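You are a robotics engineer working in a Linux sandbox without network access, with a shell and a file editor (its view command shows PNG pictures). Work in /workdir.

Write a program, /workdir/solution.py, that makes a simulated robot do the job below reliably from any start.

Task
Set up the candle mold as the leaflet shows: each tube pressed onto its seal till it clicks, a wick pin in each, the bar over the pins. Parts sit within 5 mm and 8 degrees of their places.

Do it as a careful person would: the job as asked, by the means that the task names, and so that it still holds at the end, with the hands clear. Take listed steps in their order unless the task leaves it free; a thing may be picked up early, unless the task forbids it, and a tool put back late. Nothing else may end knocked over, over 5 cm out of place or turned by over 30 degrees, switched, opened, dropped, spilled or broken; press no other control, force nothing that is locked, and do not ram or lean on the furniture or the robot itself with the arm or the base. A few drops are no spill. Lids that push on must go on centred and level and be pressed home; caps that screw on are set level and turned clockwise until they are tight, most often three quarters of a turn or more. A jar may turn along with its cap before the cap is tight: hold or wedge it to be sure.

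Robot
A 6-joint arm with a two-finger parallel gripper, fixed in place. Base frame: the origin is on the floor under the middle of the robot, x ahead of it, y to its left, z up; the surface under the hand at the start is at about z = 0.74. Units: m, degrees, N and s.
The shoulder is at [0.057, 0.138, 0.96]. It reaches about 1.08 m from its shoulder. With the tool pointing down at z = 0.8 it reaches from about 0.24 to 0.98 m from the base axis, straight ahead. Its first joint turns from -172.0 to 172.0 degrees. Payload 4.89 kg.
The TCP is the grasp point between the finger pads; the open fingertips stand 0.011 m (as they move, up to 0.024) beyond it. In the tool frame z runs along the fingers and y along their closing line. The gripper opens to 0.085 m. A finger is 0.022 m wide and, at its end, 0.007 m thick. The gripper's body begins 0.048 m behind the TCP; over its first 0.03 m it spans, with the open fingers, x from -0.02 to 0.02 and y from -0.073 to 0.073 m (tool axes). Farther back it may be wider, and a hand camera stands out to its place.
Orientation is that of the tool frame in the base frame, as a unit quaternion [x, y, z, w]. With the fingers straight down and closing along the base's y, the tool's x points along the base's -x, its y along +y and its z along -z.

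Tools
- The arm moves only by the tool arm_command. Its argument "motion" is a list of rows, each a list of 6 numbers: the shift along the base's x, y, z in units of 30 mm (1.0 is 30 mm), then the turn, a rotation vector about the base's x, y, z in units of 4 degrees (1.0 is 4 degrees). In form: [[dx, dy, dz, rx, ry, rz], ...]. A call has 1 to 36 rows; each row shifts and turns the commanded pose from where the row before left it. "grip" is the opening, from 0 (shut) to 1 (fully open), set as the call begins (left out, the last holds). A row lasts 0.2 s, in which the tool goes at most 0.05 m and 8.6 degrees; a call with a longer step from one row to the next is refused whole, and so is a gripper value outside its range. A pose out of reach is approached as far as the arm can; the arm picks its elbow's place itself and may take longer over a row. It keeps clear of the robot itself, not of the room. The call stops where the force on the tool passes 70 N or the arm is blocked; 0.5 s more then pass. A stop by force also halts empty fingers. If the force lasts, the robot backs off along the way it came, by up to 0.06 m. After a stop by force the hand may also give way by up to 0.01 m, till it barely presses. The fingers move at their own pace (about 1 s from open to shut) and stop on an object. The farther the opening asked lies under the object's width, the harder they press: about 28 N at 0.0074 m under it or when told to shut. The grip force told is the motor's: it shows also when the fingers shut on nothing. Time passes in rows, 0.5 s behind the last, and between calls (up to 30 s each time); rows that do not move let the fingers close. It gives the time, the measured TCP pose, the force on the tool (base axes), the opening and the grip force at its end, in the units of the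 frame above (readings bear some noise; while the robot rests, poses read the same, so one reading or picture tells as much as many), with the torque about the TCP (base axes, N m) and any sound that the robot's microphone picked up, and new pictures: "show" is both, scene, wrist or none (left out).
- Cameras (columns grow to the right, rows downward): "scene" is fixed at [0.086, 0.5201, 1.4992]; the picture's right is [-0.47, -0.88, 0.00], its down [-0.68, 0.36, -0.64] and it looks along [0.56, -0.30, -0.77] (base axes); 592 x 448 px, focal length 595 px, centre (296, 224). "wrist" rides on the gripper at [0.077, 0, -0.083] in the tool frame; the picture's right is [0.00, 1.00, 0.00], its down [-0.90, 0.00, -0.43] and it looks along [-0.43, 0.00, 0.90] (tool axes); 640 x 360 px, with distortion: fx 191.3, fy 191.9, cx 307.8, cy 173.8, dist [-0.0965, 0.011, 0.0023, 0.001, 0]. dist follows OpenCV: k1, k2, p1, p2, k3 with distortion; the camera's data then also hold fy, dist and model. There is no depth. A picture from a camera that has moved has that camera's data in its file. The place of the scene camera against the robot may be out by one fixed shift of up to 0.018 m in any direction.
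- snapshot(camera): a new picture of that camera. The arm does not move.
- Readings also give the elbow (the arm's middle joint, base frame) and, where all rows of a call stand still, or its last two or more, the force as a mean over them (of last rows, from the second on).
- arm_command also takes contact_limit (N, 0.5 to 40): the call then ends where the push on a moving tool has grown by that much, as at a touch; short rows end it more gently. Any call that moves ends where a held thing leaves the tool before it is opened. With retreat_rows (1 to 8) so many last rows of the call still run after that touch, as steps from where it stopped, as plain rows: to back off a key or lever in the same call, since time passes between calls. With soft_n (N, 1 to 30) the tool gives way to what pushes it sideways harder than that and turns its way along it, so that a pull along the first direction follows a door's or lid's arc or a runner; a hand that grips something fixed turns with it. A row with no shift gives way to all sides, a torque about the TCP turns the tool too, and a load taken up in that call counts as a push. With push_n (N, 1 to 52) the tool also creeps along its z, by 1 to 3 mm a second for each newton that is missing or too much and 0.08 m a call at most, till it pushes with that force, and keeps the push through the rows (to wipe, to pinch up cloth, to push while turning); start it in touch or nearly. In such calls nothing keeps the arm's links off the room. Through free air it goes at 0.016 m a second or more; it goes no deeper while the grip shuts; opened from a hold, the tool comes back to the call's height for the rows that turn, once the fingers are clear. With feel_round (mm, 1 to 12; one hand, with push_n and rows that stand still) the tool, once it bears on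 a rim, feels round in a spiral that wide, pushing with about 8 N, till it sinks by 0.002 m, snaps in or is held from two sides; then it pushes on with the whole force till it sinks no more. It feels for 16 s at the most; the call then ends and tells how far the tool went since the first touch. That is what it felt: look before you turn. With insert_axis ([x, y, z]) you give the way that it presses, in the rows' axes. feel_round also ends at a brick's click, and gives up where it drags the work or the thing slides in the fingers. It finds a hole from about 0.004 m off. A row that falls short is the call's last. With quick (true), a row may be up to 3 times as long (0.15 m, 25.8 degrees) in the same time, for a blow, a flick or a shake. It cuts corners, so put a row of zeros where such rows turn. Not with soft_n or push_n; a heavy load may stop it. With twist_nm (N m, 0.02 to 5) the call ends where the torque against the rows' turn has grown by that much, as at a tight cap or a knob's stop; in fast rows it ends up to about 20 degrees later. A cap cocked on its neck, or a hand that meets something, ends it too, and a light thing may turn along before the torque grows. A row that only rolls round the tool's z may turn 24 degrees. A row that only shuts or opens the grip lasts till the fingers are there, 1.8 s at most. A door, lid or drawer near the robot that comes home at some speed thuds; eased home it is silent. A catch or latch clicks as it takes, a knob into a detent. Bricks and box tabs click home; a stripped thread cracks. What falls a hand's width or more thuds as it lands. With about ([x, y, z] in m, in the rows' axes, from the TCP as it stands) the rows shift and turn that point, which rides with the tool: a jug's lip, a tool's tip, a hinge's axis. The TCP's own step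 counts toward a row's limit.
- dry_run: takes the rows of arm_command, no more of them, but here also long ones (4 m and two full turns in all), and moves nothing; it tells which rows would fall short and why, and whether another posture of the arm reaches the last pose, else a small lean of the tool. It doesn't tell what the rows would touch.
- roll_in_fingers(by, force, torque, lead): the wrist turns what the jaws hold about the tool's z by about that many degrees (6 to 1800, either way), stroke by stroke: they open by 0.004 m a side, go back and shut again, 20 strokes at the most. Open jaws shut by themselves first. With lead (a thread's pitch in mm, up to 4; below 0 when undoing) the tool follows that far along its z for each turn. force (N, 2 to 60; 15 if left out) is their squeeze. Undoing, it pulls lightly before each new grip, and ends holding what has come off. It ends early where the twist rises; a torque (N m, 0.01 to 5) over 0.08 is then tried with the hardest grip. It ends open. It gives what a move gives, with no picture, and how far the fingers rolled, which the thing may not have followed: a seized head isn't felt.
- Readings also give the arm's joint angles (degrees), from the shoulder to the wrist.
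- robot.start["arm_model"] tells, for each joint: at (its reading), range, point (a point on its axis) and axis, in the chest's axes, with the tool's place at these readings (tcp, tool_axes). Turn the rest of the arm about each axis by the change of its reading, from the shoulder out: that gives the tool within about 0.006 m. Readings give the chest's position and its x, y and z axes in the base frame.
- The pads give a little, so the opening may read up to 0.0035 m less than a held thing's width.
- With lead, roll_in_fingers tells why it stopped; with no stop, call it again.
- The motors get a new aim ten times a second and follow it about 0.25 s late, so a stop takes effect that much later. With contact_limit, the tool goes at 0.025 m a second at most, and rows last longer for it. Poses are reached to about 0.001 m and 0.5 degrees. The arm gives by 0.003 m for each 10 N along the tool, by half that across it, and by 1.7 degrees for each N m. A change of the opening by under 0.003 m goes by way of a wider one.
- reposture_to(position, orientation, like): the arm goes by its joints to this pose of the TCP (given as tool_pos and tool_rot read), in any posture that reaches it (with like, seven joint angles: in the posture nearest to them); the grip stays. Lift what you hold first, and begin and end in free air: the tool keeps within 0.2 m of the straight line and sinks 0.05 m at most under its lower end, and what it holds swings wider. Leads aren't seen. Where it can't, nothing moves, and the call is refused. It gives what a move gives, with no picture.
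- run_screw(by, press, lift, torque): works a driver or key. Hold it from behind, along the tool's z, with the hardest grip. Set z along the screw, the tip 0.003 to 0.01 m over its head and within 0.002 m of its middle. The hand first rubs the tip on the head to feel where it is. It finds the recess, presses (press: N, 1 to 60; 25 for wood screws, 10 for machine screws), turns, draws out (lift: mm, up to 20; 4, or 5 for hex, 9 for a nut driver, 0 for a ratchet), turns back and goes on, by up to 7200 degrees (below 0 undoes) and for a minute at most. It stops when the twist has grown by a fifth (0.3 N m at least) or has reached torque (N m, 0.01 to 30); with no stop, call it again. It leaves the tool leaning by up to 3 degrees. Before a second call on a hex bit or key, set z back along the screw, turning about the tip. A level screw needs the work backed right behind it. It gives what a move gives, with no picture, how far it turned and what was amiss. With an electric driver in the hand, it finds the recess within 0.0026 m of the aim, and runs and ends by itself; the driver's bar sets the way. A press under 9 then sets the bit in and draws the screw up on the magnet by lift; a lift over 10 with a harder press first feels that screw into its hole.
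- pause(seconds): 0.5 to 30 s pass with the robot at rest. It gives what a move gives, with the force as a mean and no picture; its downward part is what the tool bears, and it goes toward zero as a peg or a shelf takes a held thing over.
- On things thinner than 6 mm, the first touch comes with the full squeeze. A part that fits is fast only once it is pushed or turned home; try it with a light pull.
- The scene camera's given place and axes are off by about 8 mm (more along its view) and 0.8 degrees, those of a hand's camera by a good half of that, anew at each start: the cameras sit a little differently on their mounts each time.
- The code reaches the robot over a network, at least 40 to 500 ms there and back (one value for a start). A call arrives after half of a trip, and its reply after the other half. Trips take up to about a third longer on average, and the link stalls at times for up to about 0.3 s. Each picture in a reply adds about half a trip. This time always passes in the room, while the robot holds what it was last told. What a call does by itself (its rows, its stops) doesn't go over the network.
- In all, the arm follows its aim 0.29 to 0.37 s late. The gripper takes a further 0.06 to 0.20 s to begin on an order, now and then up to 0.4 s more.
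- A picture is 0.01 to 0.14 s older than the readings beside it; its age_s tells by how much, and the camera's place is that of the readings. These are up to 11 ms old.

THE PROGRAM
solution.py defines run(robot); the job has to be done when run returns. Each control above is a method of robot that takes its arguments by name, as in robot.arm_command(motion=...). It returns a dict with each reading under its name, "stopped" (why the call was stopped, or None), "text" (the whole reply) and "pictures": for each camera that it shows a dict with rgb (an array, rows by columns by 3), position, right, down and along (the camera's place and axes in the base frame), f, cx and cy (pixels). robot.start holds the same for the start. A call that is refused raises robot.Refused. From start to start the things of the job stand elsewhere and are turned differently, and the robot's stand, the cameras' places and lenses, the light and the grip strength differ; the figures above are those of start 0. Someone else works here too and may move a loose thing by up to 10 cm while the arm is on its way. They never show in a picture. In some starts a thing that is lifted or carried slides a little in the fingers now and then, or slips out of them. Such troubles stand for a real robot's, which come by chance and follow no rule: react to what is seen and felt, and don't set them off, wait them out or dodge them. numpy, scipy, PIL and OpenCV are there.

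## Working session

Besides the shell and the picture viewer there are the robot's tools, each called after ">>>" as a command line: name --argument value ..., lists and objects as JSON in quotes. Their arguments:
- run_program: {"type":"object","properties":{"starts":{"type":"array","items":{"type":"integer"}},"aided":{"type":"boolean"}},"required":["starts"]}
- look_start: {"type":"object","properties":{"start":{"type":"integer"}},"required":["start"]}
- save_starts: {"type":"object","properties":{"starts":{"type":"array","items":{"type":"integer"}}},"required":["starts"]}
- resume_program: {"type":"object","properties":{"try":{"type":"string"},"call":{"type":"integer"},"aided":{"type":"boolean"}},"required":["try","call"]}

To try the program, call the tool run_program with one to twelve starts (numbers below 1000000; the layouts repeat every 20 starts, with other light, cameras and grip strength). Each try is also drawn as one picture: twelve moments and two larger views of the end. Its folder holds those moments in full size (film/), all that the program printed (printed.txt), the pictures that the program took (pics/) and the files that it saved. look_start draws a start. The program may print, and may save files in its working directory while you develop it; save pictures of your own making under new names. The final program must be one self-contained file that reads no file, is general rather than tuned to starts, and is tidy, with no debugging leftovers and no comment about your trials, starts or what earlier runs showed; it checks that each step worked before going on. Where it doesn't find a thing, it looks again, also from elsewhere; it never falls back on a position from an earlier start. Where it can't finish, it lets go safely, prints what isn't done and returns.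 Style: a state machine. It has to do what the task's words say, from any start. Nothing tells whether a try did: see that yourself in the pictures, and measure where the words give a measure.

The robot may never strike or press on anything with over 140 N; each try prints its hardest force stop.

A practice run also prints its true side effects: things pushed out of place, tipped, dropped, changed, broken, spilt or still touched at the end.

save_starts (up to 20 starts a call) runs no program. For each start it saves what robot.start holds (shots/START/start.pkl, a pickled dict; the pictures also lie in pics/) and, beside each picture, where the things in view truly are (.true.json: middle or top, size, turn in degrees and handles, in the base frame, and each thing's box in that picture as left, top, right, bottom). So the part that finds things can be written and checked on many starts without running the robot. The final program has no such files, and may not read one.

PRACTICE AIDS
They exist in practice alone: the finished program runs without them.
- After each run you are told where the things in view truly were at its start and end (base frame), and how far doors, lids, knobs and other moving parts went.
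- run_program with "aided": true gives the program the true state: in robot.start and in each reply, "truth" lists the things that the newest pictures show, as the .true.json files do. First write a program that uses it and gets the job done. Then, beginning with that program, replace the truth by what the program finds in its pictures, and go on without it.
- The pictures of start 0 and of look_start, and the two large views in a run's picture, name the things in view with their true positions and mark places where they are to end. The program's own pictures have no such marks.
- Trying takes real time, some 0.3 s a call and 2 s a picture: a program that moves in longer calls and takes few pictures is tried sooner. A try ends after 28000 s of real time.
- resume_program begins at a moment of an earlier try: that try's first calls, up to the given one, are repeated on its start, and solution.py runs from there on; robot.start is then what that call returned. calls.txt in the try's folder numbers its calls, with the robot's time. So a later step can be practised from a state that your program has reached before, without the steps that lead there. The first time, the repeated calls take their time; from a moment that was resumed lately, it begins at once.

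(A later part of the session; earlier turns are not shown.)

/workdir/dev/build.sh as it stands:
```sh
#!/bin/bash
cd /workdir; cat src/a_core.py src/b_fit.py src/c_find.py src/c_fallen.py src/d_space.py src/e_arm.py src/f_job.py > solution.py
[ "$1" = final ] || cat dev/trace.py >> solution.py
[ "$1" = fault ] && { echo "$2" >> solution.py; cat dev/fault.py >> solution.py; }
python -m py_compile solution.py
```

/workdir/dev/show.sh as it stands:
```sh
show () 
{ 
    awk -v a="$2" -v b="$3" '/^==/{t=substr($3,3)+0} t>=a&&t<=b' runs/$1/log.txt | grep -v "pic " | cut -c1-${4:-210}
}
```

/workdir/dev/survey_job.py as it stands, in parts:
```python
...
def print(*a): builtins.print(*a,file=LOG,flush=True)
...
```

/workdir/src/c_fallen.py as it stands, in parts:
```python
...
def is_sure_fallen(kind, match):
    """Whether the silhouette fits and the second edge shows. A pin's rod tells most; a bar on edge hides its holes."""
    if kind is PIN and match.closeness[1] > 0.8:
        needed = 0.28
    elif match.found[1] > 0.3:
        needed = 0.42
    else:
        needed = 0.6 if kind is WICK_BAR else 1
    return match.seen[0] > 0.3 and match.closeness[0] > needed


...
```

```bash
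cd /workdir && cat runs/0[23]*/log.txt | grep "^   fallen" | python -c "
import sys,re
rows=[]
for l in sys.stdin:
    a=[float(x) for x in re.findall(r'-?\d+\.\d*',l)]
    if len(a)==11 and a[9]<48: rows.append(a)
import collections
seen=set()
for a in sorted(rows,key=lambda a:a[9]+a[10]):
    k=(round(a[0]/15),round(a[1]/15),round((a[9]+a[10])/12))
    if k in seen: continue
    seen.add(k); print([round(x) for x in a[:3]],'t',a[4],'seen',a[5:7],'found',a[7:9],'close',a[9:])
" | head -60
```

```text
[326, 688, 766] t 162.6 seen [50.0, 0.0] found [41.0, 0.0] close [31.0, 0.0]
[433, 631, 862] t 155.8 seen [40.0, 0.0] found [36.0, 0.0] close [31.0, 0.0]
[769, 403, 764] t 89.2 seen [85.0, 75.0] found [39.0, 0.0] close [32.0, 0.0]
[740, -580, 784] t 90.1 seen [76.0, 0.0] found [43.0, 0.0] close [34.0, 0.0]
[404, 691, 828] t 47.1 seen [40.0, 0.0] found [39.0, 0.0] close [35.0, 0.0]
[373, 659, 841] t 105.3 seen [36.0, 0.0] found [39.0, 0.0] close [35.0, 0.0]
[775, 370, 832] t 126.6 seen [40.0, 0.0] found [44.0, 0.0] close [35.0, 0.0]
[-92, 724, 838] t 65.5 seen [33.0, 0.0] found [41.0, 0.0] close [36.0, 0.0]
[396, 675, 856] t 134.3 seen [24.0, 33.0] found [38.0, 8.0] close [31.0, 5.0]
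[794, 424, 771] t 85.3 seen [53.0, 0.0] found [55.0, 0.0] close [45.0, 0.0]
[813, 397, 776] t 90.4 seen [77.0, 100.0] found [43.0, 31.0] close [33.0, 26.0]
[793, 423, 772] t 90.5 seen [78.0, 67.0] found [50.0, 86.0] close [41.0, 54.0]
[605, 236, 756] t 92.0 seen [100.0, 100.0] found [56.0, 86.0] close [36.0, 72.0]
[606, 237, 753] t 89.7 seen [81.0, 80.0] found [47.0, 93.0] close [36.0, 79.0]
[608, 427, 755] t 99.3 seen [83.0, 82.0] found [43.0, 94.0] close [30.0, 88.0]
[496, 142, 756] t 99.9 seen [100.0, 100.0] found [64.0, 97.0] close [43.0, 77.0]
[479, 133, 756] t 100.0 seen [100.0, 100.0] found [57.0, 92.0] close [45.0, 76.0]
[480, 191, 756] t 99.9 seen [100.0, 100.0] found [58.0, 93.0] close [43.0, 81.0]
[634, 149, 753] t 98.2 seen [100.0, 81.0] found [58.0, 99.0] close [39.0, 87.0]
[608, 427, 755] t 99.1 seen [100.0, 97.0] found [47.0, 98.0] close [34.0, 94.0]
[636, 149, 753] t 98.7 seen [100.0, 80.0] found [58.0, 99.0] close [40.0, 88.0]
[606, 237, 753] t 89.6 seen [89.0, 86.0] found [55.0, 98.0] close [43.0, 85.0]
[466, 356, 756] t 99.8 seen [100.0, 100.0] found [61.0, 97.0] close [45.0, 86.0]
[748, 156, 753] t 98.9 seen [100.0, 100.0] found [63.0, 99.0] close [46.0, 88.0]
```

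```bash
cd /workdir && sed -i 's/if kind is PIN and match.closeness\[1\] > 0.8:/if kind is PIN and match.closeness[1] > 0.6:/' src/c_fallen.py && dev/build.sh && cat > dev/ends.py <<'EOF'
import sys,glob,os
for d in sorted(glob.glob(f'/workdir/runs/{sys.argv[1]}_*')):
    print(os.path.basename(d), os.listdir(d))
    break
EOF
python dev/ends.py 033
```

```text
033_start42 ['log.txt', 'film', 'calls.txt', 'solution.py', 'pics.pkl', 'printed.txt', 'pics', 'film.png']
```

>>> run_program --starts '[70,71,72,73,74,75,76,77,78,79,80,81]'

```text
start 70: the program ran to its end; ended at 426 s after 255 calls; force stops 0; side effects: none; picture: runs/034_start70/film.png
truly, at the start (base frame, m): wick pin middle [0.553, 0.25, 0.792], turned 2.0 degrees; wick pin middle [0.554, 0.158, 0.792], turned 110.0 degrees; wick pin middle [0.839, -0.033, 0.792], turned -121.0 degrees; wick bar middle [0.743, 0.207, 0.747], turned -1.0 degrees; round mold tube middle [0.713, 0.002, 0.777], turned -117.0 degrees; square mold tube middle [0.653, -0.132, 0.777], turned -18.0 degrees; six-sided mold tube middle [0.557, -0.215, 0.777], turned -24.0 degrees; candle mold leaflet middle [0.378, 0.036, 0.873], turned 89.0 degrees
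truly, at the end (base frame, m): wick pin middle [0.621, 0.056, 0.812], turned -10.0 degrees; wick pin middle [0.62, -0.019, 0.812], turned 97.0 degrees; wick pin middle [0.621, 0.129, 0.812], turned -106.0 degrees; wick bar middle [0.62, 0.056, 0.834], turned -90.0 degrees; round mold tube middle [0.62, -0.02, 0.79], turned -118.0 degrees; square mold tube middle [0.62, 0.055, 0.79], turned -1.0 degrees; six-sided mold tube middle [0.62, 0.13, 0.79], turned 28.0 degrees; candle mold leaflet middle [0.378, 0.036, 0.873], turned 89.0 degrees

start 71: the program ran to its end; ended at 414 s after 227 calls; force stops 0; side effects: none; picture: runs/034_start71/film.png
truly, at the start (base frame, m): wick pin middle [0.784, 0.062, 0.792], turned -64.0 degrees; wick pin middle [0.746, 0.338, 0.792], turned -60.0 degrees; wick pin middle [0.653, 0.2, 0.792], turned 125.0 degrees; wick bar middle [0.377, 0.369, 0.747], turned -28.0 degrees; round mold tube middle [0.553, 0.522, 0.777], turned -55.0 degrees; square mold tube middle [0.465, 0.57, 0.777], turned 38.0 degrees; six-sided mold tube middle [0.674, 0.41, 0.777], turned 45.0 degrees
truly, at the end (base frame, m): wick pin middle [0.626, 0.337, 0.812], turned -26.0 degrees; wick pin middle [0.678, 0.284, 0.812], turned -64.0 degrees; wick pin middle [0.571, 0.389, 0.812], turned 142.0 degrees; wick bar middle [0.625, 0.337, 0.834], turned -45.0 degrees; round mold tube middle [0.573, 0.389, 0.79], turned -71.0 degrees; square mold tube middle [0.626, 0.336, 0.79], turned 44.0 degrees; six-sided mold tube middle [0.679, 0.283, 0.79], turned 14.0 degrees; candle mold leaflet middle [0.803, 0.543, 0.873], turned -46.0 degrees

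start 72: the program ran to its end; ended at 518 s after 245 calls; force stops 0; side effects: none; picture: runs/034_start72/film.png
truly, at the start (base frame, m): wick pin middle [0.884, 0.286, 0.792], turned 9.0 degrees; wick pin middle [0.764, 0.413, 0.792], turned 36.0 degrees; wick pin middle [0.708, 0.088, 0.792], turned 173.0 degrees; wick bar middle [0.607, 0.238, 0.747], turned -39.0 degrees; round mold tube middle [0.549, 0.567, 0.777], turned 163.0 degrees; square mold tube middle [0.438, 0.483, 0.777], turned 115.0 degrees; six-sided mold tube middle [0.72, 0.488, 0.777], turned -122.0 degrees
truly, at the end (base frame, m): wick pin middle [0.573, 0.46, 0.812], turned 25.0 degrees; wick pin middle [0.678, 0.353, 0.812], turned 36.0 degrees; wick pin middle [0.625, 0.407, 0.812], turned -146.0 degrees; wick bar middle [0.625, 0.406, 0.834], turned -45.0 degrees; round mold tube middle [0.573, 0.46, 0.79], turned 148.0 degrees; square mold tube middle [0.626, 0.407, 0.79], turned 135.0 degrees; six-sided mold tube middle [0.679, 0.354, 0.79], turned -106.0 degrees; candle mold leaflet middle [0.812, 0.593, 0.873], turned -45.0 degrees

start 73: the program ran to its end; ended at 551 s after 290 calls; force stops 0; side effects: none; picture: runs/034_start73/film.png
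truly, at the start (base frame, m): wick pin middle [0.504, -0.316, 0.792], turned 162.0 degrees; wick pin middle [0.553, -0.771, 0.792], turned -126.0 degrees; wick pin middle [0.499, -0.609, 0.792], turned 25.0 degrees; wick bar middle [0.68, -0.559, 0.747], turned -123.0 degrees; round mold tube middle [0.803, -0.261, 0.777], turned -123.0 degrees; square mold tube middle [0.888, -0.276, 0.777], turned -51.0 degrees; six-sided mold tube middle [0.737, -0.216, 0.777], turned 10.0 degrees
truly, at the end (base frame, m): wick pin middle [0.655, -0.449, 0.812], turned 169.0 degrees; wick pin middle [0.6, -0.501, 0.812], turned -107.0 degrees; wick pin middle [0.707, -0.396, 0.812], turned 53.0 degrees; wick bar middle [0.656, -0.448, 0.834], turned -135.0 degrees; round mold tube middle [0.707, -0.396, 0.79], turned -139.0 degrees; square mold tube middle [0.654, -0.449, 0.79], turned -135.0 degrees; six-sided mold tube middle [0.601, -0.502, 0.79], turned -15.0 degrees; candle mold leaflet middle [0.863, -0.6, 0.873], turned -133.0 degrees

start 74: the program ran to its end; ended at 503 s after 275 calls; force stops 0; side effects: none; picture: runs/034_start74/film.png
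truly, at the start (base frame, m): wick pin middle [0.893, 0.197, 0.792], turned -141.0 degrees; wick pin middle [0.862, 0.137, 0.792], turned -10.0 degrees; wick pin middle [0.748, 0.169, 0.792], turned 44.0 degrees; wick bar middle [0.601, 0.149, 0.747], turned 112.0 degrees; round mold tube middle [0.607, 0.492, 0.777], turned -43.0 degrees; square mold tube middle [0.574, 0.411, 0.777], turned 128.0 degrees; six-sided mold tube middle [0.51, 0.567, 0.777], turned -99.0 degrees; corrugated card middle [0.327, 0.578, 0.756], turned -45.0 degrees
truly, at the end (base frame, m): wick pin middle [0.733, 0.301, 0.812], turned -123.0 degrees; wick pin middle [0.678, 0.353, 0.812], turned 7.0 degrees; wick pin middle [0.785, 0.247, 0.812], turned 49.0 degrees; wick bar middle [0.731, 0.301, 0.834], turned 135.0 degrees; round mold tube middle [0.679, 0.354, 0.79], turned -58.0 degrees; square mold tube middle [0.732, 0.301, 0.79], turned 135.0 degrees; six-sided mold tube middle [0.785, 0.247, 0.79], turned -106.0 degrees; candle mold leaflet middle [0.894, 0.494, 0.873], turned -49.0 degrees

start 75: the program ran to its end; ended at 493 s after 223 calls; force stops 0; side effects: none; picture: runs/034_start75/film.png
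truly, at the start (base frame, m): wick pin middle [0.811, 0.195, 0.792], turned 141.0 degrees; wick pin middle [0.793, 0.299, 0.792], turned 45.0 degrees; wick pin middle [0.871, 0.097, 0.792], turned 158.0 degrees; wick bar middle [0.741, 0.083, 0.747], turned 135.0 degrees; round mold tube middle [0.541, 0.232, 0.777], turned -165.0 degrees; square mold tube middle [0.531, 0.428, 0.777], turned -65.0 degrees; six-sided mold tube middle [0.628, 0.183, 0.777], turned 136.0 degrees; corrugated card middle [0.256, 0.578, 0.756], turned -45.0 degrees; daisy blotter middle [0.319, 0.642, 0.755], turned -45.0 degrees; sheet rest middle [0.319, 0.642, 0.747], turned -45.0 degrees; corrugated card middle [0.383, 0.706, 0.756], turned -45.0 degrees; wing nut middle [0.113, 0.7, 0.749], turned -25.0 degrees
truly, at the end (base frame, m): wick pin middle [0.608, 0.353, 0.812], turned 156.0 degrees; wick pin middle [0.714, 0.247, 0.812], turned 48.0 degrees; wick pin middle [0.661, 0.299, 0.812], turned 175.0 degrees; wick bar middle [0.661, 0.3, 0.834], turned 135.0 degrees; round mold tube middle [0.608, 0.354, 0.79], turned -150.0 degrees; square mold tube middle [0.661, 0.301, 0.79], turned -46.0 degrees; six-sided mold tube middle [0.714, 0.248, 0.79], turned 135.0 degrees; candle mold leaflet middle [0.837, 0.5, 0.873], turned -43.0 degrees

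start 76: the program ran to its end; ended at 557 s after 280 calls; force stops 0; side effects: none; picture: runs/034_start76/film.png
truly, at the start (base frame, m): wick pin middle [0.301, 0.571, 0.792], turned -1.0 degrees; wick pin middle [0.377, 0.543, 0.792], turned 160.0 degrees; wick pin middle [0.516, 0.699, 0.792], turned -44.0 degrees; wick bar middle [0.175, 0.471, 0.747], turned 37.0 degrees; round mold tube middle [0.209, 0.799, 0.777], turned 150.0 degrees; square mold tube middle [-0.023, 0.525, 0.777], turned -119.0 degrees; six-sided mold tube middle [0.034, 0.752, 0.777], turned 43.0 degrees; corrugated card middle [-0.228, 0.59, 0.756], turned 0.0 degrees; daisy blotter middle [-0.228, 0.68, 0.755], turned 0.0 degrees; sheet rest middle [-0.228, 0.68, 0.747], turned 0.0 degrees; corrugated card middle [-0.228, 0.77, 0.756], turned 0.0 degrees; wing nut middle [-0.415, 0.575, 0.749], turned 20.0 degrees
truly, at the end (base frame, m): wick pin middle [0.255, 0.68, 0.812], turned 19.0 degrees; wick pin middle [0.33, 0.68, 0.812], turned 173.0 degrees; wick pin middle [0.179, 0.681, 0.812], turned -26.0 degrees; wick bar middle [0.254, 0.68, 0.834], turned 0.0 degrees; round mold tube middle [0.18, 0.68, 0.79], turned 150.0 degrees; square mold tube middle [0.255, 0.68, 0.79], turned 90.0 degrees; six-sided mold tube middle [0.33, 0.68, 0.79], turned 0.0 degrees; candle mold leaflet middle [0.241, 0.944, 0.873], turned 0.0 degrees

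start 77: the program ran to its end; ended at 450 s after 242 calls; force stops 0; side effects: none; picture: runs/034_start77/film.png
truly, at the start (base frame, m): wick pin middle [0.373, 0.763, 0.792], turned 5.0 degrees; wick pin middle [0.742, 0.67, 0.792], turned -70.0 degrees; wick pin middle [0.675, 0.61, 0.792], turned 31.0 degrees; wick bar middle [0.51, 0.448, 0.747], turned 71.0 degrees; round mold tube middle [0.333, 0.697, 0.777], turned 61.0 degrees; square mold tube middle [0.404, 0.611, 0.777], turned -61.0 degrees; six-sided mold tube middle [0.315, 0.57, 0.777], turned -102.0 degrees
truly, at the end (base frame, m): wick pin middle [0.481, 0.68, 0.812], turned -21.0 degrees; wick pin middle [0.631, 0.68, 0.812], turned -70.0 degrees; wick pin middle [0.556, 0.681, 0.812], turned 46.0 degrees; wick bar middle [0.555, 0.681, 0.834], turned 0.0 degrees; round mold tube middle [0.48, 0.68, 0.79], turned 46.0 degrees; square mold tube middle [0.555, 0.68, 0.79], turned -90.0 degrees; six-sided mold tube middle [0.63, 0.68, 0.79], turned -120.0 degrees; candle mold leaflet middle [0.55, 0.93, 0.873], turned 4.0 degrees

start 78: the program ran to its end; ended at 487 s after 234 calls; force stops 0; side effects: none; picture: runs/034_start78/film.png
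truly, at the start (base frame, m): wick pin middle [0.784, 0.235, 0.792], turned 94.0 degrees; wick pin middle [0.794, 0.314, 0.792], turned -126.0 degrees; wick pin middle [0.746, 0.37, 0.792], turned -93.0 degrees; wick bar middle [0.574, 0.192, 0.747], turned 129.0 degrees; round mold tube middle [0.483, 0.581, 0.777], turned 30.0 degrees; square mold tube middle [0.394, 0.329, 0.777], turned -89.0 degrees; six-sided mold tube middle [0.434, 0.495, 0.777], turned 87.0 degrees
truly, at the end (base frame, m): wick pin middle [0.625, 0.336, 0.812], turned 110.0 degrees; wick pin middle [0.677, 0.283, 0.812], turned -115.0 degrees; wick pin middle [0.572, 0.389, 0.812], turned -93.0 degrees; wick bar middle [0.625, 0.336, 0.834], turned 135.0 degrees; round mold tube middle [0.573, 0.389, 0.79], turned 15.0 degrees; square mold tube middle [0.626, 0.336, 0.79], turned -136.0 degrees; six-sided mold tube middle [0.679, 0.283, 0.79], turned 74.0 degrees; candle mold leaflet middle [0.833, 0.514, 0.873], turned -44.0 degrees

start 79: the program ran to its end; ended at 441 s after 235 calls; force stops 0; side effects: none; picture: runs/034_start79/film.png
truly, at the start (base frame, m): wick pin middle [0.606, 0.237, 0.792], turned -40.0 degrees; wick pin middle [0.769, 0.292, 0.792], turned 50.0 degrees; wick pin middle [0.841, 0.184, 0.792], turned -20.0 degrees; wick bar middle [0.441, 0.25, 0.747], turned 175.0 degrees; round mold tube middle [0.386, 0.66, 0.777], turned 90.0 degrees; square mold tube middle [0.455, 0.494, 0.777], turned -138.0 degrees; six-sided mold tube middle [0.535, 0.656, 0.777], turned 13.0 degrees; corrugated card middle [0.185, 0.649, 0.756], turned -45.0 degrees; daisy blotter middle [0.249, 0.713, 0.755], turned -45.0 degrees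; sheet rest middle [0.249, 0.713, 0.747], turned -45.0 degrees; corrugated card middle [0.312, 0.776, 0.756], turned -45.0 degrees; candle mold leaflet middle [0.776, 0.493, 0.873], turned -43.0 degrees
truly, at the end (base frame, m): wick pin middle [0.643, 0.319, 0.812], turned -40.0 degrees; wick pin middle [0.59, 0.371, 0.812], turned 66.0 degrees; wick pin middle [0.537, 0.424, 0.812], turned 9.0 degrees; wick bar middle [0.59, 0.371, 0.834], turned 135.0 degrees; round mold tube middle [0.537, 0.424, 0.79], turned 60.0 degrees; square mold tube middle [0.59, 0.371, 0.79], turned -135.0 degrees; six-sided mold tube middle [0.643, 0.318, 0.79], turned -46.0 degrees; candle mold leaflet middle [0.776, 0.493, 0.873], turned -43.0 degrees

start 80: the program ran to its end; ended at 437 s after 235 calls; force stops 0; side effects: none; picture: runs/034_start80/film.png
truly, at the start (base frame, m): wick pin middle [0.683, 0.401, 0.792], turned -78.0 degrees; wick pin middle [0.802, 0.098, 0.792], turned 58.0 degrees; wick pin middle [0.641, 0.45, 0.792], turned -137.0 degrees; wick bar middle [0.559, 0.265, 0.747], turned -44.0 degrees; round mold tube middle [0.45, 0.465, 0.777], turned -126.0 degrees; square mold tube middle [0.601, 0.114, 0.777], turned 68.0 degrees; six-sided mold tube middle [0.412, 0.346, 0.777], turned -121.0 degrees
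truly, at the end (base frame, m): wick pin middle [0.572, 0.388, 0.812], turned -70.0 degrees; wick pin middle [0.625, 0.336, 0.812], turned 72.0 degrees; wick pin middle [0.678, 0.284, 0.812], turned -152.0 degrees; wick bar middle [0.626, 0.336, 0.834], turned -45.0 degrees; round mold tube middle [0.573, 0.389, 0.79], turned -141.0 degrees; square mold tube middle [0.626, 0.336, 0.79], turned 45.0 degrees; six-sided mold tube middle [0.679, 0.283, 0.79], turned -166.0 degrees; candle mold leaflet middle [0.747, 0.543, 0.873], turned -44.0 degrees

start 81: the program ran to its end; ended at 530 s after 236 calls; force stops 0; side effects: none; picture: runs/034_start81/film.png
truly, at the start (base frame, m): wick pin middle [0.73, 0.095, 0.792], turned 59.0 degrees; wick pin middle [0.562, 0.175, 0.792], turned 159.0 degrees; wick pin middle [0.676, 0.184, 0.792], turned -119.0 degrees; wick bar middle [0.49, 0.238, 0.747], turned -140.0 degrees; round mold tube middle [0.52, 0.57, 0.777], turned 60.0 degrees; square mold tube middle [0.662, 0.436, 0.777], turned -110.0 degrees; six-sided mold tube middle [0.425, 0.298, 0.777], turned -166.0 degrees; corrugated card middle [0.185, 0.649, 0.756], turned -45.0 degrees; daisy blotter middle [0.249, 0.713, 0.755], turned -45.0 degrees; sheet rest middle [0.249, 0.713, 0.747], turned -45.0 degrees; corrugated card middle [0.312, 0.776, 0.756], turned -45.0 degrees
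truly, at the end (base frame, m): wick pin middle [0.591, 0.371, 0.812], turned 86.0 degrees; wick pin middle [0.644, 0.318, 0.812], turned 173.0 degrees; wick pin middle [0.537, 0.423, 0.812], turned -94.0 degrees; wick bar middle [0.591, 0.371, 0.834], turned -45.0 degrees; round mold tube middle [0.537, 0.424, 0.79], turned 45.0 degrees; square mold tube middle [0.59, 0.371, 0.79], turned -45.0 degrees; six-sided mold tube middle [0.643, 0.318, 0.79], turned -105.0 degrees; candle mold leaflet middle [0.748, 0.557, 0.873], turned -46.0 degrees
```

```bash
cd /workdir; python dev/flow.py 034
```

```text
034_70  | 65 round | 106 six-sided | 149 square | 194 pin>round | 253 pin>square | 310 pin>six-sided | 366 bar END3
034_71  | 66 round | 108 six-sided | 156 square | 201 pin>round | 257 pin>square | 307 pin>six-sided | 349 bar END3
034_72  | 76 round | 127 six-sided | 174 square | 232 pin>round slid11 SLIP REC s | 289 pin>round | 346 pin>square | 403 pin>six-sided | 460 bar END3
034_73  | 70 round | 121 six-sided | 173 square SLIP REC s | 225 square | 272 pin>round SLIP REC s | 323 pin>round | 379 pin>square | 431 pin>six-sided | 486 bar END3
034_74  | 70 square REC s | 106 round | 150 six-sided | 199 square pop PRE | 259 pin>round | 321 pin>square | 386 pin>six-sided | 442 bar END3
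034_75  | 78 round | 141 six-sided | 189 square | 241 pin>round | 300 pin>square | 358 pin>six-sided | 425 bar END3
034_76  | 72 round | 118 six-sided | 167 square SLIP REC s | 227 square slid31 | 278 pin>round | 333 pin>square | 393 pin>six-sided | 449 bar SLIP REC s | 498 bar END3
034_77  | 70 round | 116 six-sided | 163 square | 210 pin>round | 269 pin>square | 326 pin>six-sided | 386 bar END3 notin
034_78  | 73 round slid9 | 123 six-sided | 178 square slid6 | 234 pin>round | 294 pin>square | 361 pin>six-sided | 422 bar END3
034_79  | 68 round | 119 square | 162 six-sided | 210 pin>round | 260 pin>square | 305 pin>six-sided | 354 bar REC s | 387 bar END3
034_80  | 69 round | 111 six-sided | 157 square | 205 pin>round | 266 pin>square | 317 pin>six-sided | 370 bar END3
034_81  | 74 round | 123 six-sided REC s | 160 square slid5 pop PRE | 222 six-sided | 273 pin>round | 333 pin>square | 391 pin>six-sided | 451 bar END3
```

```bash
cd /workdir && source dev/show.sh; show 034_start74 199 250 190 | grep -v "plan \|plan->" | head -50; echo; show 034_start81 160 215 190 | head -50
```

```text
== grip t=199.7 cpu=38 the square tube on its seal 
     #87 1 {'grip': 0.6823529411764705} [520.2 470.6 881.3] err [ 1.4 -0.1  1.4] F [-0.3, 0.5, -0.4] g 0.0583  
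     #88 5 {} [519.1 471.3 844.6] err [0.4 0.4 0.7] F [-0.4, -0.9, -0.4] g 0.0583  
   fit [518.9 470.9 738.9] y25.2 t0.0 seen [100. 100. 100.] found [100. 100. 100.]
     #90 11 {'contact_limit': 5} [518.2 470.3 804. ] err [-0.7 -0.6  0.1] F [0.9, 0.2, 0.4] g 0.0583  
   fit [518.8 471.1 738.9] y25.2 t0.0 seen [100. 100. 100.] found [100.  92. 100.]
     #92 1 {'contact_limit': 5} [518.  471.1 804.5] err [-0.8 -0.   0.6] F [-0.3, 0.5, 0.3] g 0.0583  
     #95 1 {'grip': 0.0} [519.1 471.4 804.4] err [0.3 0.3 0.5] F [-0.5, 0.4, -0.1] g 0.0405  
   fit [519.3 471.3 738.9] y25.7 t0.0 seen [ 61.  60. 100.] found [100.  92. 100.]
     #97 5 {} [518.8 471.2 816.9] err [0.  0.1 1. ] F [0.1, 1.0, 0.0] g 0.0405  
== carry t=218.6 cpu=38 the square tube on its seal 
   held [ 0.2  0.  28. ] -> (array([ 0.2, -0. , 28.2]), array([0. , 0. , 0.1]))  [ 64.  60. 100.] found [100.  96. 100.]
     #99 27 {} [732.2 300.2 855.1] err [ 0.4 -0.8  0.5] F [-0.7, -0.1, -0.8] g 0.0405  
   bring_over -> True
== seat t=226.2 cpu=38 the square tube on its seal 
   held [ 0.2 -0.  28.2] -> (array([ 0.4,  0. , 27.5]), array([ 0. , -0.1,  0.1]))  [ 61.  57. 100.] found [100. 100. 100.]
     #101 5 {'contact_limit': 5} [733.3 300.5 840.9] err [ 1.7 -0.7  1. ] F [-0.2, 0.4, -0.2] g 0.0405  
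   held [ 0.4  0.  27.5] -> (array([ 0.5, -0. , 27.7]), array([ 0. , -0. ,  0.1]))  [ 61.  55. 100.] found [100. 100. 100.]
     #104 5 {'contact_limit': 5} [731.  300.7 828.8] err [-0.6 -0.5 -0.3] F [0.1, 0.1, -0.1] g 0.0405  
     #110 8 {'contact_limit': 12} [731.4 301.2 816.6] err [-0.2 -0.  12.5] F [0.2, -0.5, 1.4] g 0.0405 snap stopped in row 7: the force on the tool changed by as much as was asked; the comma
== release t=239.9 cpu=39 the square tube on its seal 
     #111 1 {'grip': 0.688235294117647} [731.4 301.2 816.6] err [0. 0. 0.] F [-0.5, -0.3, -0.3] g 0.0584 pop 
     #112 8 {} [731.4 301.7 900.5] err [-0.1  0.4 -0.1] F [-0.5, -0.5, -0.5] g 0.0584  
   in place [731.5 301.1 750.9] y-44.9 t0.0 seen [100. 100. 100.] found [100. 100. 100.] [-0.4  0.3]
   is_in_place -> True
== choose t=244.7 cpu=39 the square tube on its seal 
== press t=244.7 cpu=39 the square tube on its seal CLICKS 2
   plan_press -> [731.9 300.8 849.6] y-45.0 t180.0
     #114 4 {'grip': 1.0} [732.6 300.3 878.4] err [ 0.7 -0.5  0.8] F [-0.1, 0.5, 1.2] g 0.085  
   in place [731.6 301.1 750.9] y-45.1 t0.0 seen [100. 100. 100.] found [100. 100. 100.] [-0.3  0.3]
   is_in_place -> True
     #116 1 {'grip': 0.3529411764705882} [732.6 300.3 878.5] err [ 0.7 -0.5  0.9] F [-0.2, -0.1, 0.5] g 0.0306  
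     #117 4 {} [732.4 301.3 862.7] err [0.5 0.5 1.1] F [0.7, -0.5, -0.2] g 0.0302  
     #118 9 {'push_n': 8, 'soft_n': 2} [732.9 301.7 849.8] err [  1.    0.9 -11.8] F [1.1, 0.6, 7.7] g 0.0307 snap 
     #119 6 {} [732.1 300.7 901.4] err [-0.6 -0.8 -4.4] F [0.6, 0.5, 0.6] g 0.0307  
   plan_press -> [678.8 353.8 849.6] y-45.0 t180.0
   plan_press -> [784.9 247.8 849.6] y-45.0 t180.0

== grip t=160.9 cpu=32 the square tube on its seal 
     #58 1 {'grip': 0.6823529411764705} [663.1 434.8 877.9] err [ 0.7 -1.1 -1.4] F [0.3, 0.3, -0.4] g 0.0578  
     #59 5 {} [661.8 434.3 841.8] err [-0.3 -1.3 -1.5] F [0.6, -0.1, -0.7] g 0.0578  
   fit [662.1 435.7 738.3] y-19.6 t0.0 seen [100. 100. 100.] found [100. 100. 100.]
     #62 11 {'contact_limit': 5} [662.1 435.5 803.5] err [-0.  -0.2  0.2] F [0.2, -0.3, -0.2] g 0.0578  
   fit [662.2 435.5 738.3] y-19.5 t0.0 seen [100.  98. 100.] found [100.  97. 100.]
     #64 1 {'grip': 0.0} [662.1 435.4 803.7] err [-0.1 -0.1  0.4] F [-0.1, 0.8, 0.4] g 0.0405  
   fit [662.4 435.6 738.3] y-19.6 t0.0 seen [ 64.  57. 100.] found [ 91.  91. 100.]
     #66 5 {} [662.9 434.5 815.5] err [ 0.7 -1.   0.2] F [-1.0, -0.2, 0.3] g 0.0405  
== carry t=180.5 cpu=33 the square tube on its seal 
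   held [-0.3 -0.  27.9] -> (array([-0.3, -0. , 27.9]), array([ 0., -0.,  0.]))  [ 64.  57. 100.] found [ 96.  96. 100.]
     #68 22 {} [590.3 370.5 854. ] err [-0.5 -0.1  0.2] F [-0.3, 0.2, -0.8] g 0.0405  
   bring_over -> True
== seat t=187.5 cpu=33 the square tube on its seal 
   held [-0.3 -0.  27.9] -> (array([-0.2, -0. , 32.7]), array([ 0.1,  0.2, -0.2]))  [ 64.  60. 100.] found [100. 100. 100.]
     #70 4 {'contact_limit': 5} [590.7 370.5 845. ] err [-0.2 -0.1  0.5] F [0.1, 0.0, -0.2] g 0.0405  
   held [-0.2 -0.  32.7] -> (array([-0.1,  0. , 32.8]), array([ 0.1,  0. , -0.1]))  [ 64.  57. 100.] found [100.  96. 100.]
     #72 5 {'contact_limit': 5} [590.6 370.4 834.6] err [-0.3 -0.3  1. ] F [-0.7, 0.0, -0.6] g 0.0405  
     #73 8 {'contact_limit': 12} [590.6 370.7 821.3] err [-0.3  0.  13.6] F [-0.1, 0.4, 2.1] g 0.0405 snap stopped in row 7: the force on the tool changed by as much as was asked; the comman
== release t=197.5 cpu=34 the square tube on its seal 
     #74 1 {'grip': 0.688235294117647} [590.8 369.9 821.3] err [ 0.2 -0.8  0. ] F [-1.1, -0.6, 0.2] g 0.0583 pop 
     #75 8 {} [590.8 369.8 900.7] err [ 0.2 -0.9 -0.6] F [0.3, 0.1, 0.2] g 0.0583  
   in place [590.4 370.6 750.3] y-45.1 t0.0 seen [100. 100. 100.] found [100. 100. 100.] [-0.2 -0.2]
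   is_in_place -> True
== choose t=203.0 cpu=34 the square tube on its seal 
== press t=203.0 cpu=34 the square tube on its seal CLICKS 1
   plan_press -> [590.6 370.7 849.1] y-45.0 t180.0
     #77 4 {'grip': 1.0} [590.8 369.8 880.5] err [ 0.2 -0.9 -0.6] F [0.2, -0.5, 0.1] g 0.0853  
   in place [590.4 370.6 750.3] y-44.8 t0.0 seen [100. 100. 100.] found [100. 100. 100.] [-0.3 -0.1]
   is_in_place -> True
     #79 1 {'grip': 0.3529411764705882} [590.9 369.8 880.7] err [ 0.3 -0.9 -0.4] F [-0.5, 0.8, 0.0] g 0.0307  
     #80 4 {} [590.9 370.7 860.3] err [ 0.3 -0.  -0.8] F [-0.1, 0.1, -0.2] g 0.0305  
     #82 9 {'push_n': 8, 'soft_n': 2} [590.9 371.  850.1] err [  0.3   0.3 -11. ] F [-2.4, 2.9, 9.7] g 0.0309 snap 
     #83 6 {} [590.9 370.9 902.8] err [ 0.2  0.1 -3.3] F [-1.0, -0.5, -0.7] g 0.0309  
   plan_press -> [537.6 423.8 849.1] y-45.0 t180.0
```

```bash
cd /workdir && source dev/show.sh; show 034_start74 69 85 250 | head -12; echo; show 034_start81 122 135 250 | head -12;  echo; show 034_start79 353 365 250 | head; echo; tail -22 runs/034_start77/log.txt | cut -c1-160
```

```text
== grip t=70.2 cpu=20 the square tube on its seal 
     #22 1 {'grip': 0.6823529411764705} [575.8 410.1 878.5] err [ 1.5 -1.  -1.4] F [-0.3, -0.3, 0.1] g 0.0586  
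     #23 5 {} [575.2 410.2 842. ] err [ 0.9 -1.  -1.9] F [-1.0, 0.6, 0.3] g 0.0586  
   fit [575.3 412.2 738.9] y44.7 t0.0 seen [100. 100. 100.] found [8. 5. 0.]
== recover t=78.0 cpu=20 the square tube on its seal 
     #26 7 {} [574.3 411.6 903.2] err [-0.   0.4 -0.7] F [-0.2, 0.0, 0.2] g 0.0586  
== choose t=80.3 cpu=20 the square tube on its seal 
== search t=80.3 cpu=20 the square tube on its seal 
     #27 17 {'grip': 1.0} [578.4 430.8 986.9] err [1.4 2.  1. ] F [0.2, 0.1, -0.2] g 0.0854  
     #29 10 {'grip': 1.0} [719.9 288.6 987.3] err [1.4 1.2 1.4] F [0.8, 0.9, -0.3] g 0.0854  
     #31 10 {'grip': 1.0} [860.9 146.5 986. ] err [1.  0.5 0.1] F [-0.9, 0.1, 1.4] g 0.0854  
   notice -> [wick pin [862.5 137.5 738.9] y-45.0 t0.0, wick pin [893.5 197.4 738.9] y-45.0 t0.0, wick bar [600.9 149.3 738.9] y112.0 t0.0, square tube [518.8 471.1 738.9] y25.0 t0.0, wick pin [748.4 169.1 738.9] y-45.0 t0.0, six-sided tube [510.2 56

== grip t=123.0 cpu=23 the six-sided tube on its seal 
     #46 1 {'grip': 0.6823529411764705} [425.3 298.  878.7] err [ 0.3  0.1 -0.6] F [-0.8, 1.2, -0.6] g 0.0581  
     #47 5 {} [425.1 298.1 843. ] err [ 0.5  0.2 -0.3] F [0.1, -0.1, 0.8] g 0.0581  
   fit [424.6 297.9 738.3] y-44.9 t0.0 seen [100. 100. 100.] found [0. 0. 0.]
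== recover t=130.4 cpu=23 the six-sided tube on its seal 
     #49 7 {} [425.  297.7 903.3] err [ 0.4 -0.2 -0. ] F [0.8, -1.0, 0.8] g 0.0581  
== choose t=133.1 cpu=23 the six-sided tube on its seal 
== search t=133.1 cpu=23 the six-sided tube on its seal 
     #50 24 {'grip': 1.0} [435.8 497.7 985.4] err [ 0.1 -1.   0.1] F [0.3, -0.1, 0.2] g 0.0851  
     #52 10 {'grip': 1.0} [578.3 355.4 984.7] err [ 1.1 -1.9 -0.6] F [-0.5, -0.8, 0.1] g 0.0851  
     #54 10 {'grip': 1.0} [719.2 214.5 984.9] err [ 0.5 -1.4 -0.4] F [0.5, 0.2, 0.5] g 0.0851  
   notice -> [wick pin [562.7 174.8 738.3] y-45.0 t0.0, wick bar [490.5 237.3 738.3] y39.8 t0.0, six-sided tube [473.6 364.9 738.3] y13.6 t0.0, wick pin [729.9  95.2 738.3] y-45.0 t0.0, square tube [662.4 435.9 738.3] y-19.3 t0.0, wick pin [676.3 183

== grip t=354.0 cpu=40 the bar over the pins 
     #189 1 {'grip': 0.49411764705882344} [441.6 248.9 877.9] err [ 0.5 -0.6 -0.5] F [-0.4, -0.3, 0.6] g 0.0416  
     #190 9 {} [441.1 248.7 786. ] err [ 0.4 -1.1 -0.4] F [-0.1, 0.0, 0.0] g 0.0416  
   fit [440.7 249.8 739.2] y-4.5 t0.0 seen [100. 100.] found [0. 0.]
== recover t=363.2 cpu=40 the bar over the pins 
     #194 11 {} [440.4 249.9 907.5] err [-0.3  0.1  1.1] F [-0.9, 1.0, -0.8] g 0.0416  

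== release t=436.7 cpu=42 the bar over the pins 
     #236 1 {'grip': 0.49411764705882344} [555.5 680.6 853.9] err [ 0.   0.  -0.1] F [0.0, -0.3, 0.2] g 0.0424  
     #237 6 {} [555.7 680.7 905.3] err [ 0.2  0.1 -0.7] F [0.1, -0.1, 0.3] g 0.0424  
     pic 64 #238
   in place [555.3 681.1 825.7] y-0.2 t0.0 seen [100. 100.] found [99. 92.] [-0.3  0.8]
   is_in_place -> True
== choose t=441.2 cpu=42 the bar over the pins 
== inspect t=441.2 cpu=42 the bar over the pins CLICKS 3
     #239 7 {'grip': 1.0} [582.3 681.4 991. ] err [-0.2 -1.2 -1.7] F [-0.6, -0.1, -0.2] g 0.0849  
     pic 65 #240
     #241 17 {'grip': 1.0} [558.6 707.3 991.1] err [ 0.5  0.1 -1.6] F [-0.2, -0.3, -0.6] g 0.0849  
     pic 66 #242
   in place [480.6 680.2 758.7] y0.0 t0.0 seen [100.] found [50.] [-0.  -0.2]
   is_in_place -> False
   in place [481.1 681.  758.7] y0.0 t0.0 seen [100.] found [100.] [0.5 0.7]
   is_in_place -> True
   in place [555.5 681.1 758.7] y0.0 t0.0 seen [100.] found [100.] [-0.1  0.7]
   is_in_place -> True
   in place [630.6 680.8 758.7] y0.0 t0.0 seen [100.] found [100.] [-0.   0.4]
   is_in_place -> True
   in place [555.1 681.  825.7] y-0.2 t0.0 seen [100. 100.] found [100.  94.] [-0.5  0.6]
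   is_in_place -> True
```

```bash
cd /workdir && for f in runs/0{1[5-9],20,31,34}_*/log.txt; do awk -v f=$f '/^== release/{w=$0; getline; if (w~/tube on its/) {split(w,a," "); print f, a[6], ($0~/pop/?"POP":"-"), prev}} /snap/{prev=$0; sub(/.*err/,"",prev); sub(/stopped.*/,"",prev)}' $f; done > /tmp/rel.txt; wc -l /tmp/rel.txt; grep POP /tmp/rel.txt; awk '{print $2,$3}' /tmp/rel.txt | sort | uniq -c; grep square /tmp/rel.txt | grep 034 | cut -c6-120
```

```text
149 /tmp/rel.txt
runs/034_start74/log.txt square POP  [-0.2 -0.  12.5] F [0.2, -0.5, 1.4] g 0.0405 snap 
runs/034_start81/log.txt square POP  [-0.3  0.  13.6] F [-0.1, 0.4, 2.1] g 0.0405 snap 
     50 round -
     50 six-sided -
     47 square -
      2 square POP
034_start70/log.txt square -  [-0.3  0.3 10.7] F [-3.8, 2.2, -1.0] g 0.0403 snap 
034_start71/log.txt square -  [-0.   0.1 11.7] F [0.2, -0.8, 0.6] g 0.0403 snap 
034_start72/log.txt square -  [ 0.2  0.8 13.7] F [1.3, 0.5, 1.0] g 0.0402 snap 
034_start73/log.txt square -  [-1.1 -0.2 11.5] F [0.9, 0.1, 0.2] g 0.0404 snap 
034_start74/log.txt square POP  [-0.2 -0.  12.5] F [0.2, -0.5, 1.4] g 0.0405 snap 
034_start75/log.txt square -  [ 0.6 -0.1 12.1] F [-0.1, 0.7, 0.5] g 0.0407 snap 
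034_start76/log.txt square -  [ 0.8 -0.4 10.8] F [-0.2, 0.6, 0.2] g 0.0402 snap 
034_start77/log.txt square -  [ 0.2 -0.4 13.5] F [0.1, -0.2, 1.2] g 0.0404 snap 
034_start78/log.txt square -  [ 0.6  0.2 11.9] F [0.3, 0.3, 0.5] g 0.0401 snap 
034_start79/log.txt square -  [ 0.5  0.5 12.1] F [0.3, 0.1, 1.0] g 0.0403 snap 
034_start80/log.txt square -  [ 0.4 -0.4 13. ] F [0.5, 0.7, -0.2] g 0.0406 snap 
034_start81/log.txt square POP  [-0.3  0.  13.6] F [-0.1, 0.4, 2.1] g 0.0405 snap 
```

```bash
cd /workdir && sed -n '108,113p' runs/034_start74/calls.txt; sed -n '71,76p' runs/034_start81/calls.txt; cp solution.py /tmp/sol_034.py; cat > solution.py <<'EOF'
def run(robot):
    def show(l): print(l['tool_pos'], l['ft_force'], l['torque'], l['grip_width'], l.get('heard'), l['stopped'])
    show(robot.start)
    show(robot.arm_command(motion=[[0]*6], grip=0.688))
    show(robot.arm_command(motion=[[0]*6]))
EOF
```

```text
108 236.9 s arm_command
109 237.9 s arm_command
110 239.9 s arm_command
111 241.3 s arm_command
112 243.7 s arm_command
113 244.7 s arm_command
71 192.9 s arm_command
72 195.2 s arm_command
73 197.5 s arm_command
74 199.1 s arm_command
75 201.7 s arm_command
76 203.0 s arm_command
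```

>>> resume_program --try "034_start74" --call 110

```text
start 74: the program ran to its end; ended at 241 s after 2 calls; force stops 0; side effects: none; picture: runs/035_start74/film.png
truly, at the start (base frame, m): wick pin middle [0.893, 0.197, 0.792], turned -141.0 degrees; wick pin middle [0.862, 0.137, 0.792], turned -10.0 degrees; wick pin middle [0.748, 0.169, 0.792], turned 44.0 degrees; wick bar middle [0.601, 0.149, 0.747], turned 112.0 degrees; round mold tube middle [0.607, 0.492, 0.777], turned -43.0 degrees; square mold tube middle [0.574, 0.411, 0.777], turned 128.0 degrees; six-sided mold tube middle [0.51, 0.567, 0.777], turned -99.0 degrees; corrugated card middle [0.327, 0.578, 0.756], turned -45.0 degrees
truly, at the end (base frame, m): wick pin middle [0.893, 0.197, 0.792], turned -141.0 degrees; wick pin middle [0.862, 0.137, 0.792], turned -10.0 degrees; wick pin middle [0.748, 0.169, 0.792], turned 44.0 degrees; wick bar middle [0.601, 0.149, 0.747], turned 112.0 degrees; round mold tube middle [0.679, 0.354, 0.79], turned -58.0 degrees; square mold tube middle [0.732, 0.301, 0.79], turned 134.0 degrees; six-sided mold tube middle [0.785, 0.247, 0.79], turned -106.0 degrees; candle mold leaflet middle [0.894, 0.494, 0.873], turned -49.0 degrees
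[0.7313, 0.3012, 0.8169] [0.3, -0.6, -0.1] [0.04, 0.0, -0.03] 0.0402 snap stopped in row 7: the force on the tool changed by as much as was asked; the commanded pose now lies on the row's line, as far along as the tool got
[0.7313, 0.3012, 0.8168] [-1.3, -0.8, 0.4] [0.01, 0.02, 0.01] 0.0581 None None
[0.7313, 0.3012, 0.8168] [-0.5, -0.1, 0.1] [-0.01, 0.02, 0.02] 0.0581 None None
```

```bash
cd /workdir && cat > solution.py <<'EOF'
import numpy as np
def run(robot):
    def show(t,l): print(t,l['tool_pos'], l['ft_force'], l['torque'], l['grip_width'], l.get('heard'), (l['stopped'] or '')[:20])
    Z=[0]*6
    def mv(t,r,**k):
        l=robot.arm_command(motion=[r,Z,Z,Z],**k); show(t,l); return l
    def press():
        l=robot.arm_command(motion=[[0,0,-.13,0,0,0]]*4,contact_limit=12); show('press',l)
    n=0
    for i in range(12):
        n+=1
        if mv('up',[0,0,.5/30,0,0,0]).get('heard'): break
    press()
    n=0
    for i in range(8):
        n+=1
        if mv('side',[.5/30,0,0,0,0,0]).get('heard'): break
    mv('back',[-n*.5/30,0,0,0,0,0]); press()
    n=0
    for i in range(6):
        n+=1
        if mv('twist',[0,0,0,0,0,.25]).get('heard'): break
EOF
```

```text
(no output)
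```

>>> resume_program --try "034_start74" --call 110

```text
start 74: the program ran to its end; ended at 263 s after 16 calls; force stops 0; side effects: cm tube1 is still touched; picture: runs/036_start74/film.png
truly, at the start (base frame, m): wick pin middle [0.893, 0.197, 0.792], turned -141.0 degrees; wick pin middle [0.862, 0.137, 0.792], turned -10.0 degrees; wick pin middle [0.748, 0.169, 0.792], turned 44.0 degrees; wick bar middle [0.601, 0.149, 0.747], turned 112.0 degrees; round mold tube middle [0.607, 0.492, 0.777], turned -43.0 degrees; square mold tube middle [0.574, 0.411, 0.777], turned 128.0 degrees; six-sided mold tube middle [0.51, 0.567, 0.777], turned -99.0 degrees; corrugated card middle [0.327, 0.578, 0.756], turned -45.0 degrees
truly, at the end (base frame, m): wick pin middle [0.893, 0.197, 0.792], turned -141.0 degrees; wick pin middle [0.862, 0.137, 0.792], turned -10.0 degrees; wick pin middle [0.748, 0.169, 0.792], turned 44.0 degrees; wick bar middle [0.601, 0.149, 0.747], turned 112.0 degrees; round mold tube middle [0.679, 0.354, 0.79], turned -58.0 degrees; square mold tube middle [0.732, 0.301, 0.791], turned 136.0 degrees; six-sided mold tube middle [0.785, 0.247, 0.79], turned -106.0 degrees; candle mold leaflet middle [0.894, 0.494, 0.873], turned -49.0 degrees
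up [0.7313, 0.3012, 0.8168] [-1.6, -0.8, 0.4] [0.02, -0.04, -0.01] 0.0402 None 
up [0.7313, 0.3013, 0.8168] [0.4, -0.1, -6.7] [0.27, 0.04, -0.28] 0.0402 None 
up [0.7315, 0.3018, 0.8192] [-0.8, 0.6, -0.7] [0.04, 0.04, -0.01] 0.0402 pop 
press [0.7314, 0.3012, 0.8166] [-0.6, -0.1, 0.3] [-0.01, -0.02, -0.01] 0.0402 snap stopped in row 4: th
side [0.7314, 0.3012, 0.8166] [-3.8, -1.5, 1.5] [0.02, -0.05, 0.0] 0.0402 None 
side [0.7314, 0.3012, 0.8166] [-6.0, -1.2, -0.6] [0.08, -0.1, -0.01] 0.0402 None 
side [0.7314, 0.3012, 0.8167] [-6.5, -4.3, 0.3] [0.09, -0.04, -0.06] 0.0402 None 
side [0.7315, 0.3012, 0.8167] [-5.7, -4.2, 0.3] [0.08, -0.04, -0.04] 0.0402 None 
side [0.7315, 0.3012, 0.8166] [-11.3, -6.1, 1.6] [0.28, -0.34, -0.01] 0.0402 None 
side [0.7316, 0.3012, 0.8166] [-15.5, -5.4, 3.8] [0.2, -0.29, -0.15] 0.0402 None 
side [0.7316, 0.3012, 0.8166] [-16.9, -5.3, 5.0] [0.08, 0.23, -0.14] 0.0402 None 
side [0.7317, 0.3012, 0.8166] [-15.8, -2.3, -0.8] [0.24, -0.23, -0.15] 0.0402 None 
back [0.7316, 0.3011, 0.8166] [-2.0, -1.4, -1.1] [0.03, 0.21, -0.13] 0.0402 None 
press [0.7315, 0.3011, 0.8166] [-1.1, 0.1, 0.6] [0.03, -0.03, -0.02] 0.0402 None stopped in row 3: th
twist [0.7315, 0.3011, 0.8166] [0.6, 0.9, 0.1] [-0.07, 0.18, -0.49] 0.0402 None 
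twist [0.7312, 0.301, 0.8178] [0.7, -0.1, 1.3] [-0.01, 0.05, -0.09] 0.0402 pop
```

```bash
cd /workdir && dev/build.sh && cmp solution.py /tmp/sol_034.py && rm -rf runs/00[1-5]_*/pics runs/02[3-9]_*/pics.pkl; df -h /workdir | tail -1
```

```text
/dev/vda        252G  9.4G   72G  12% /
```

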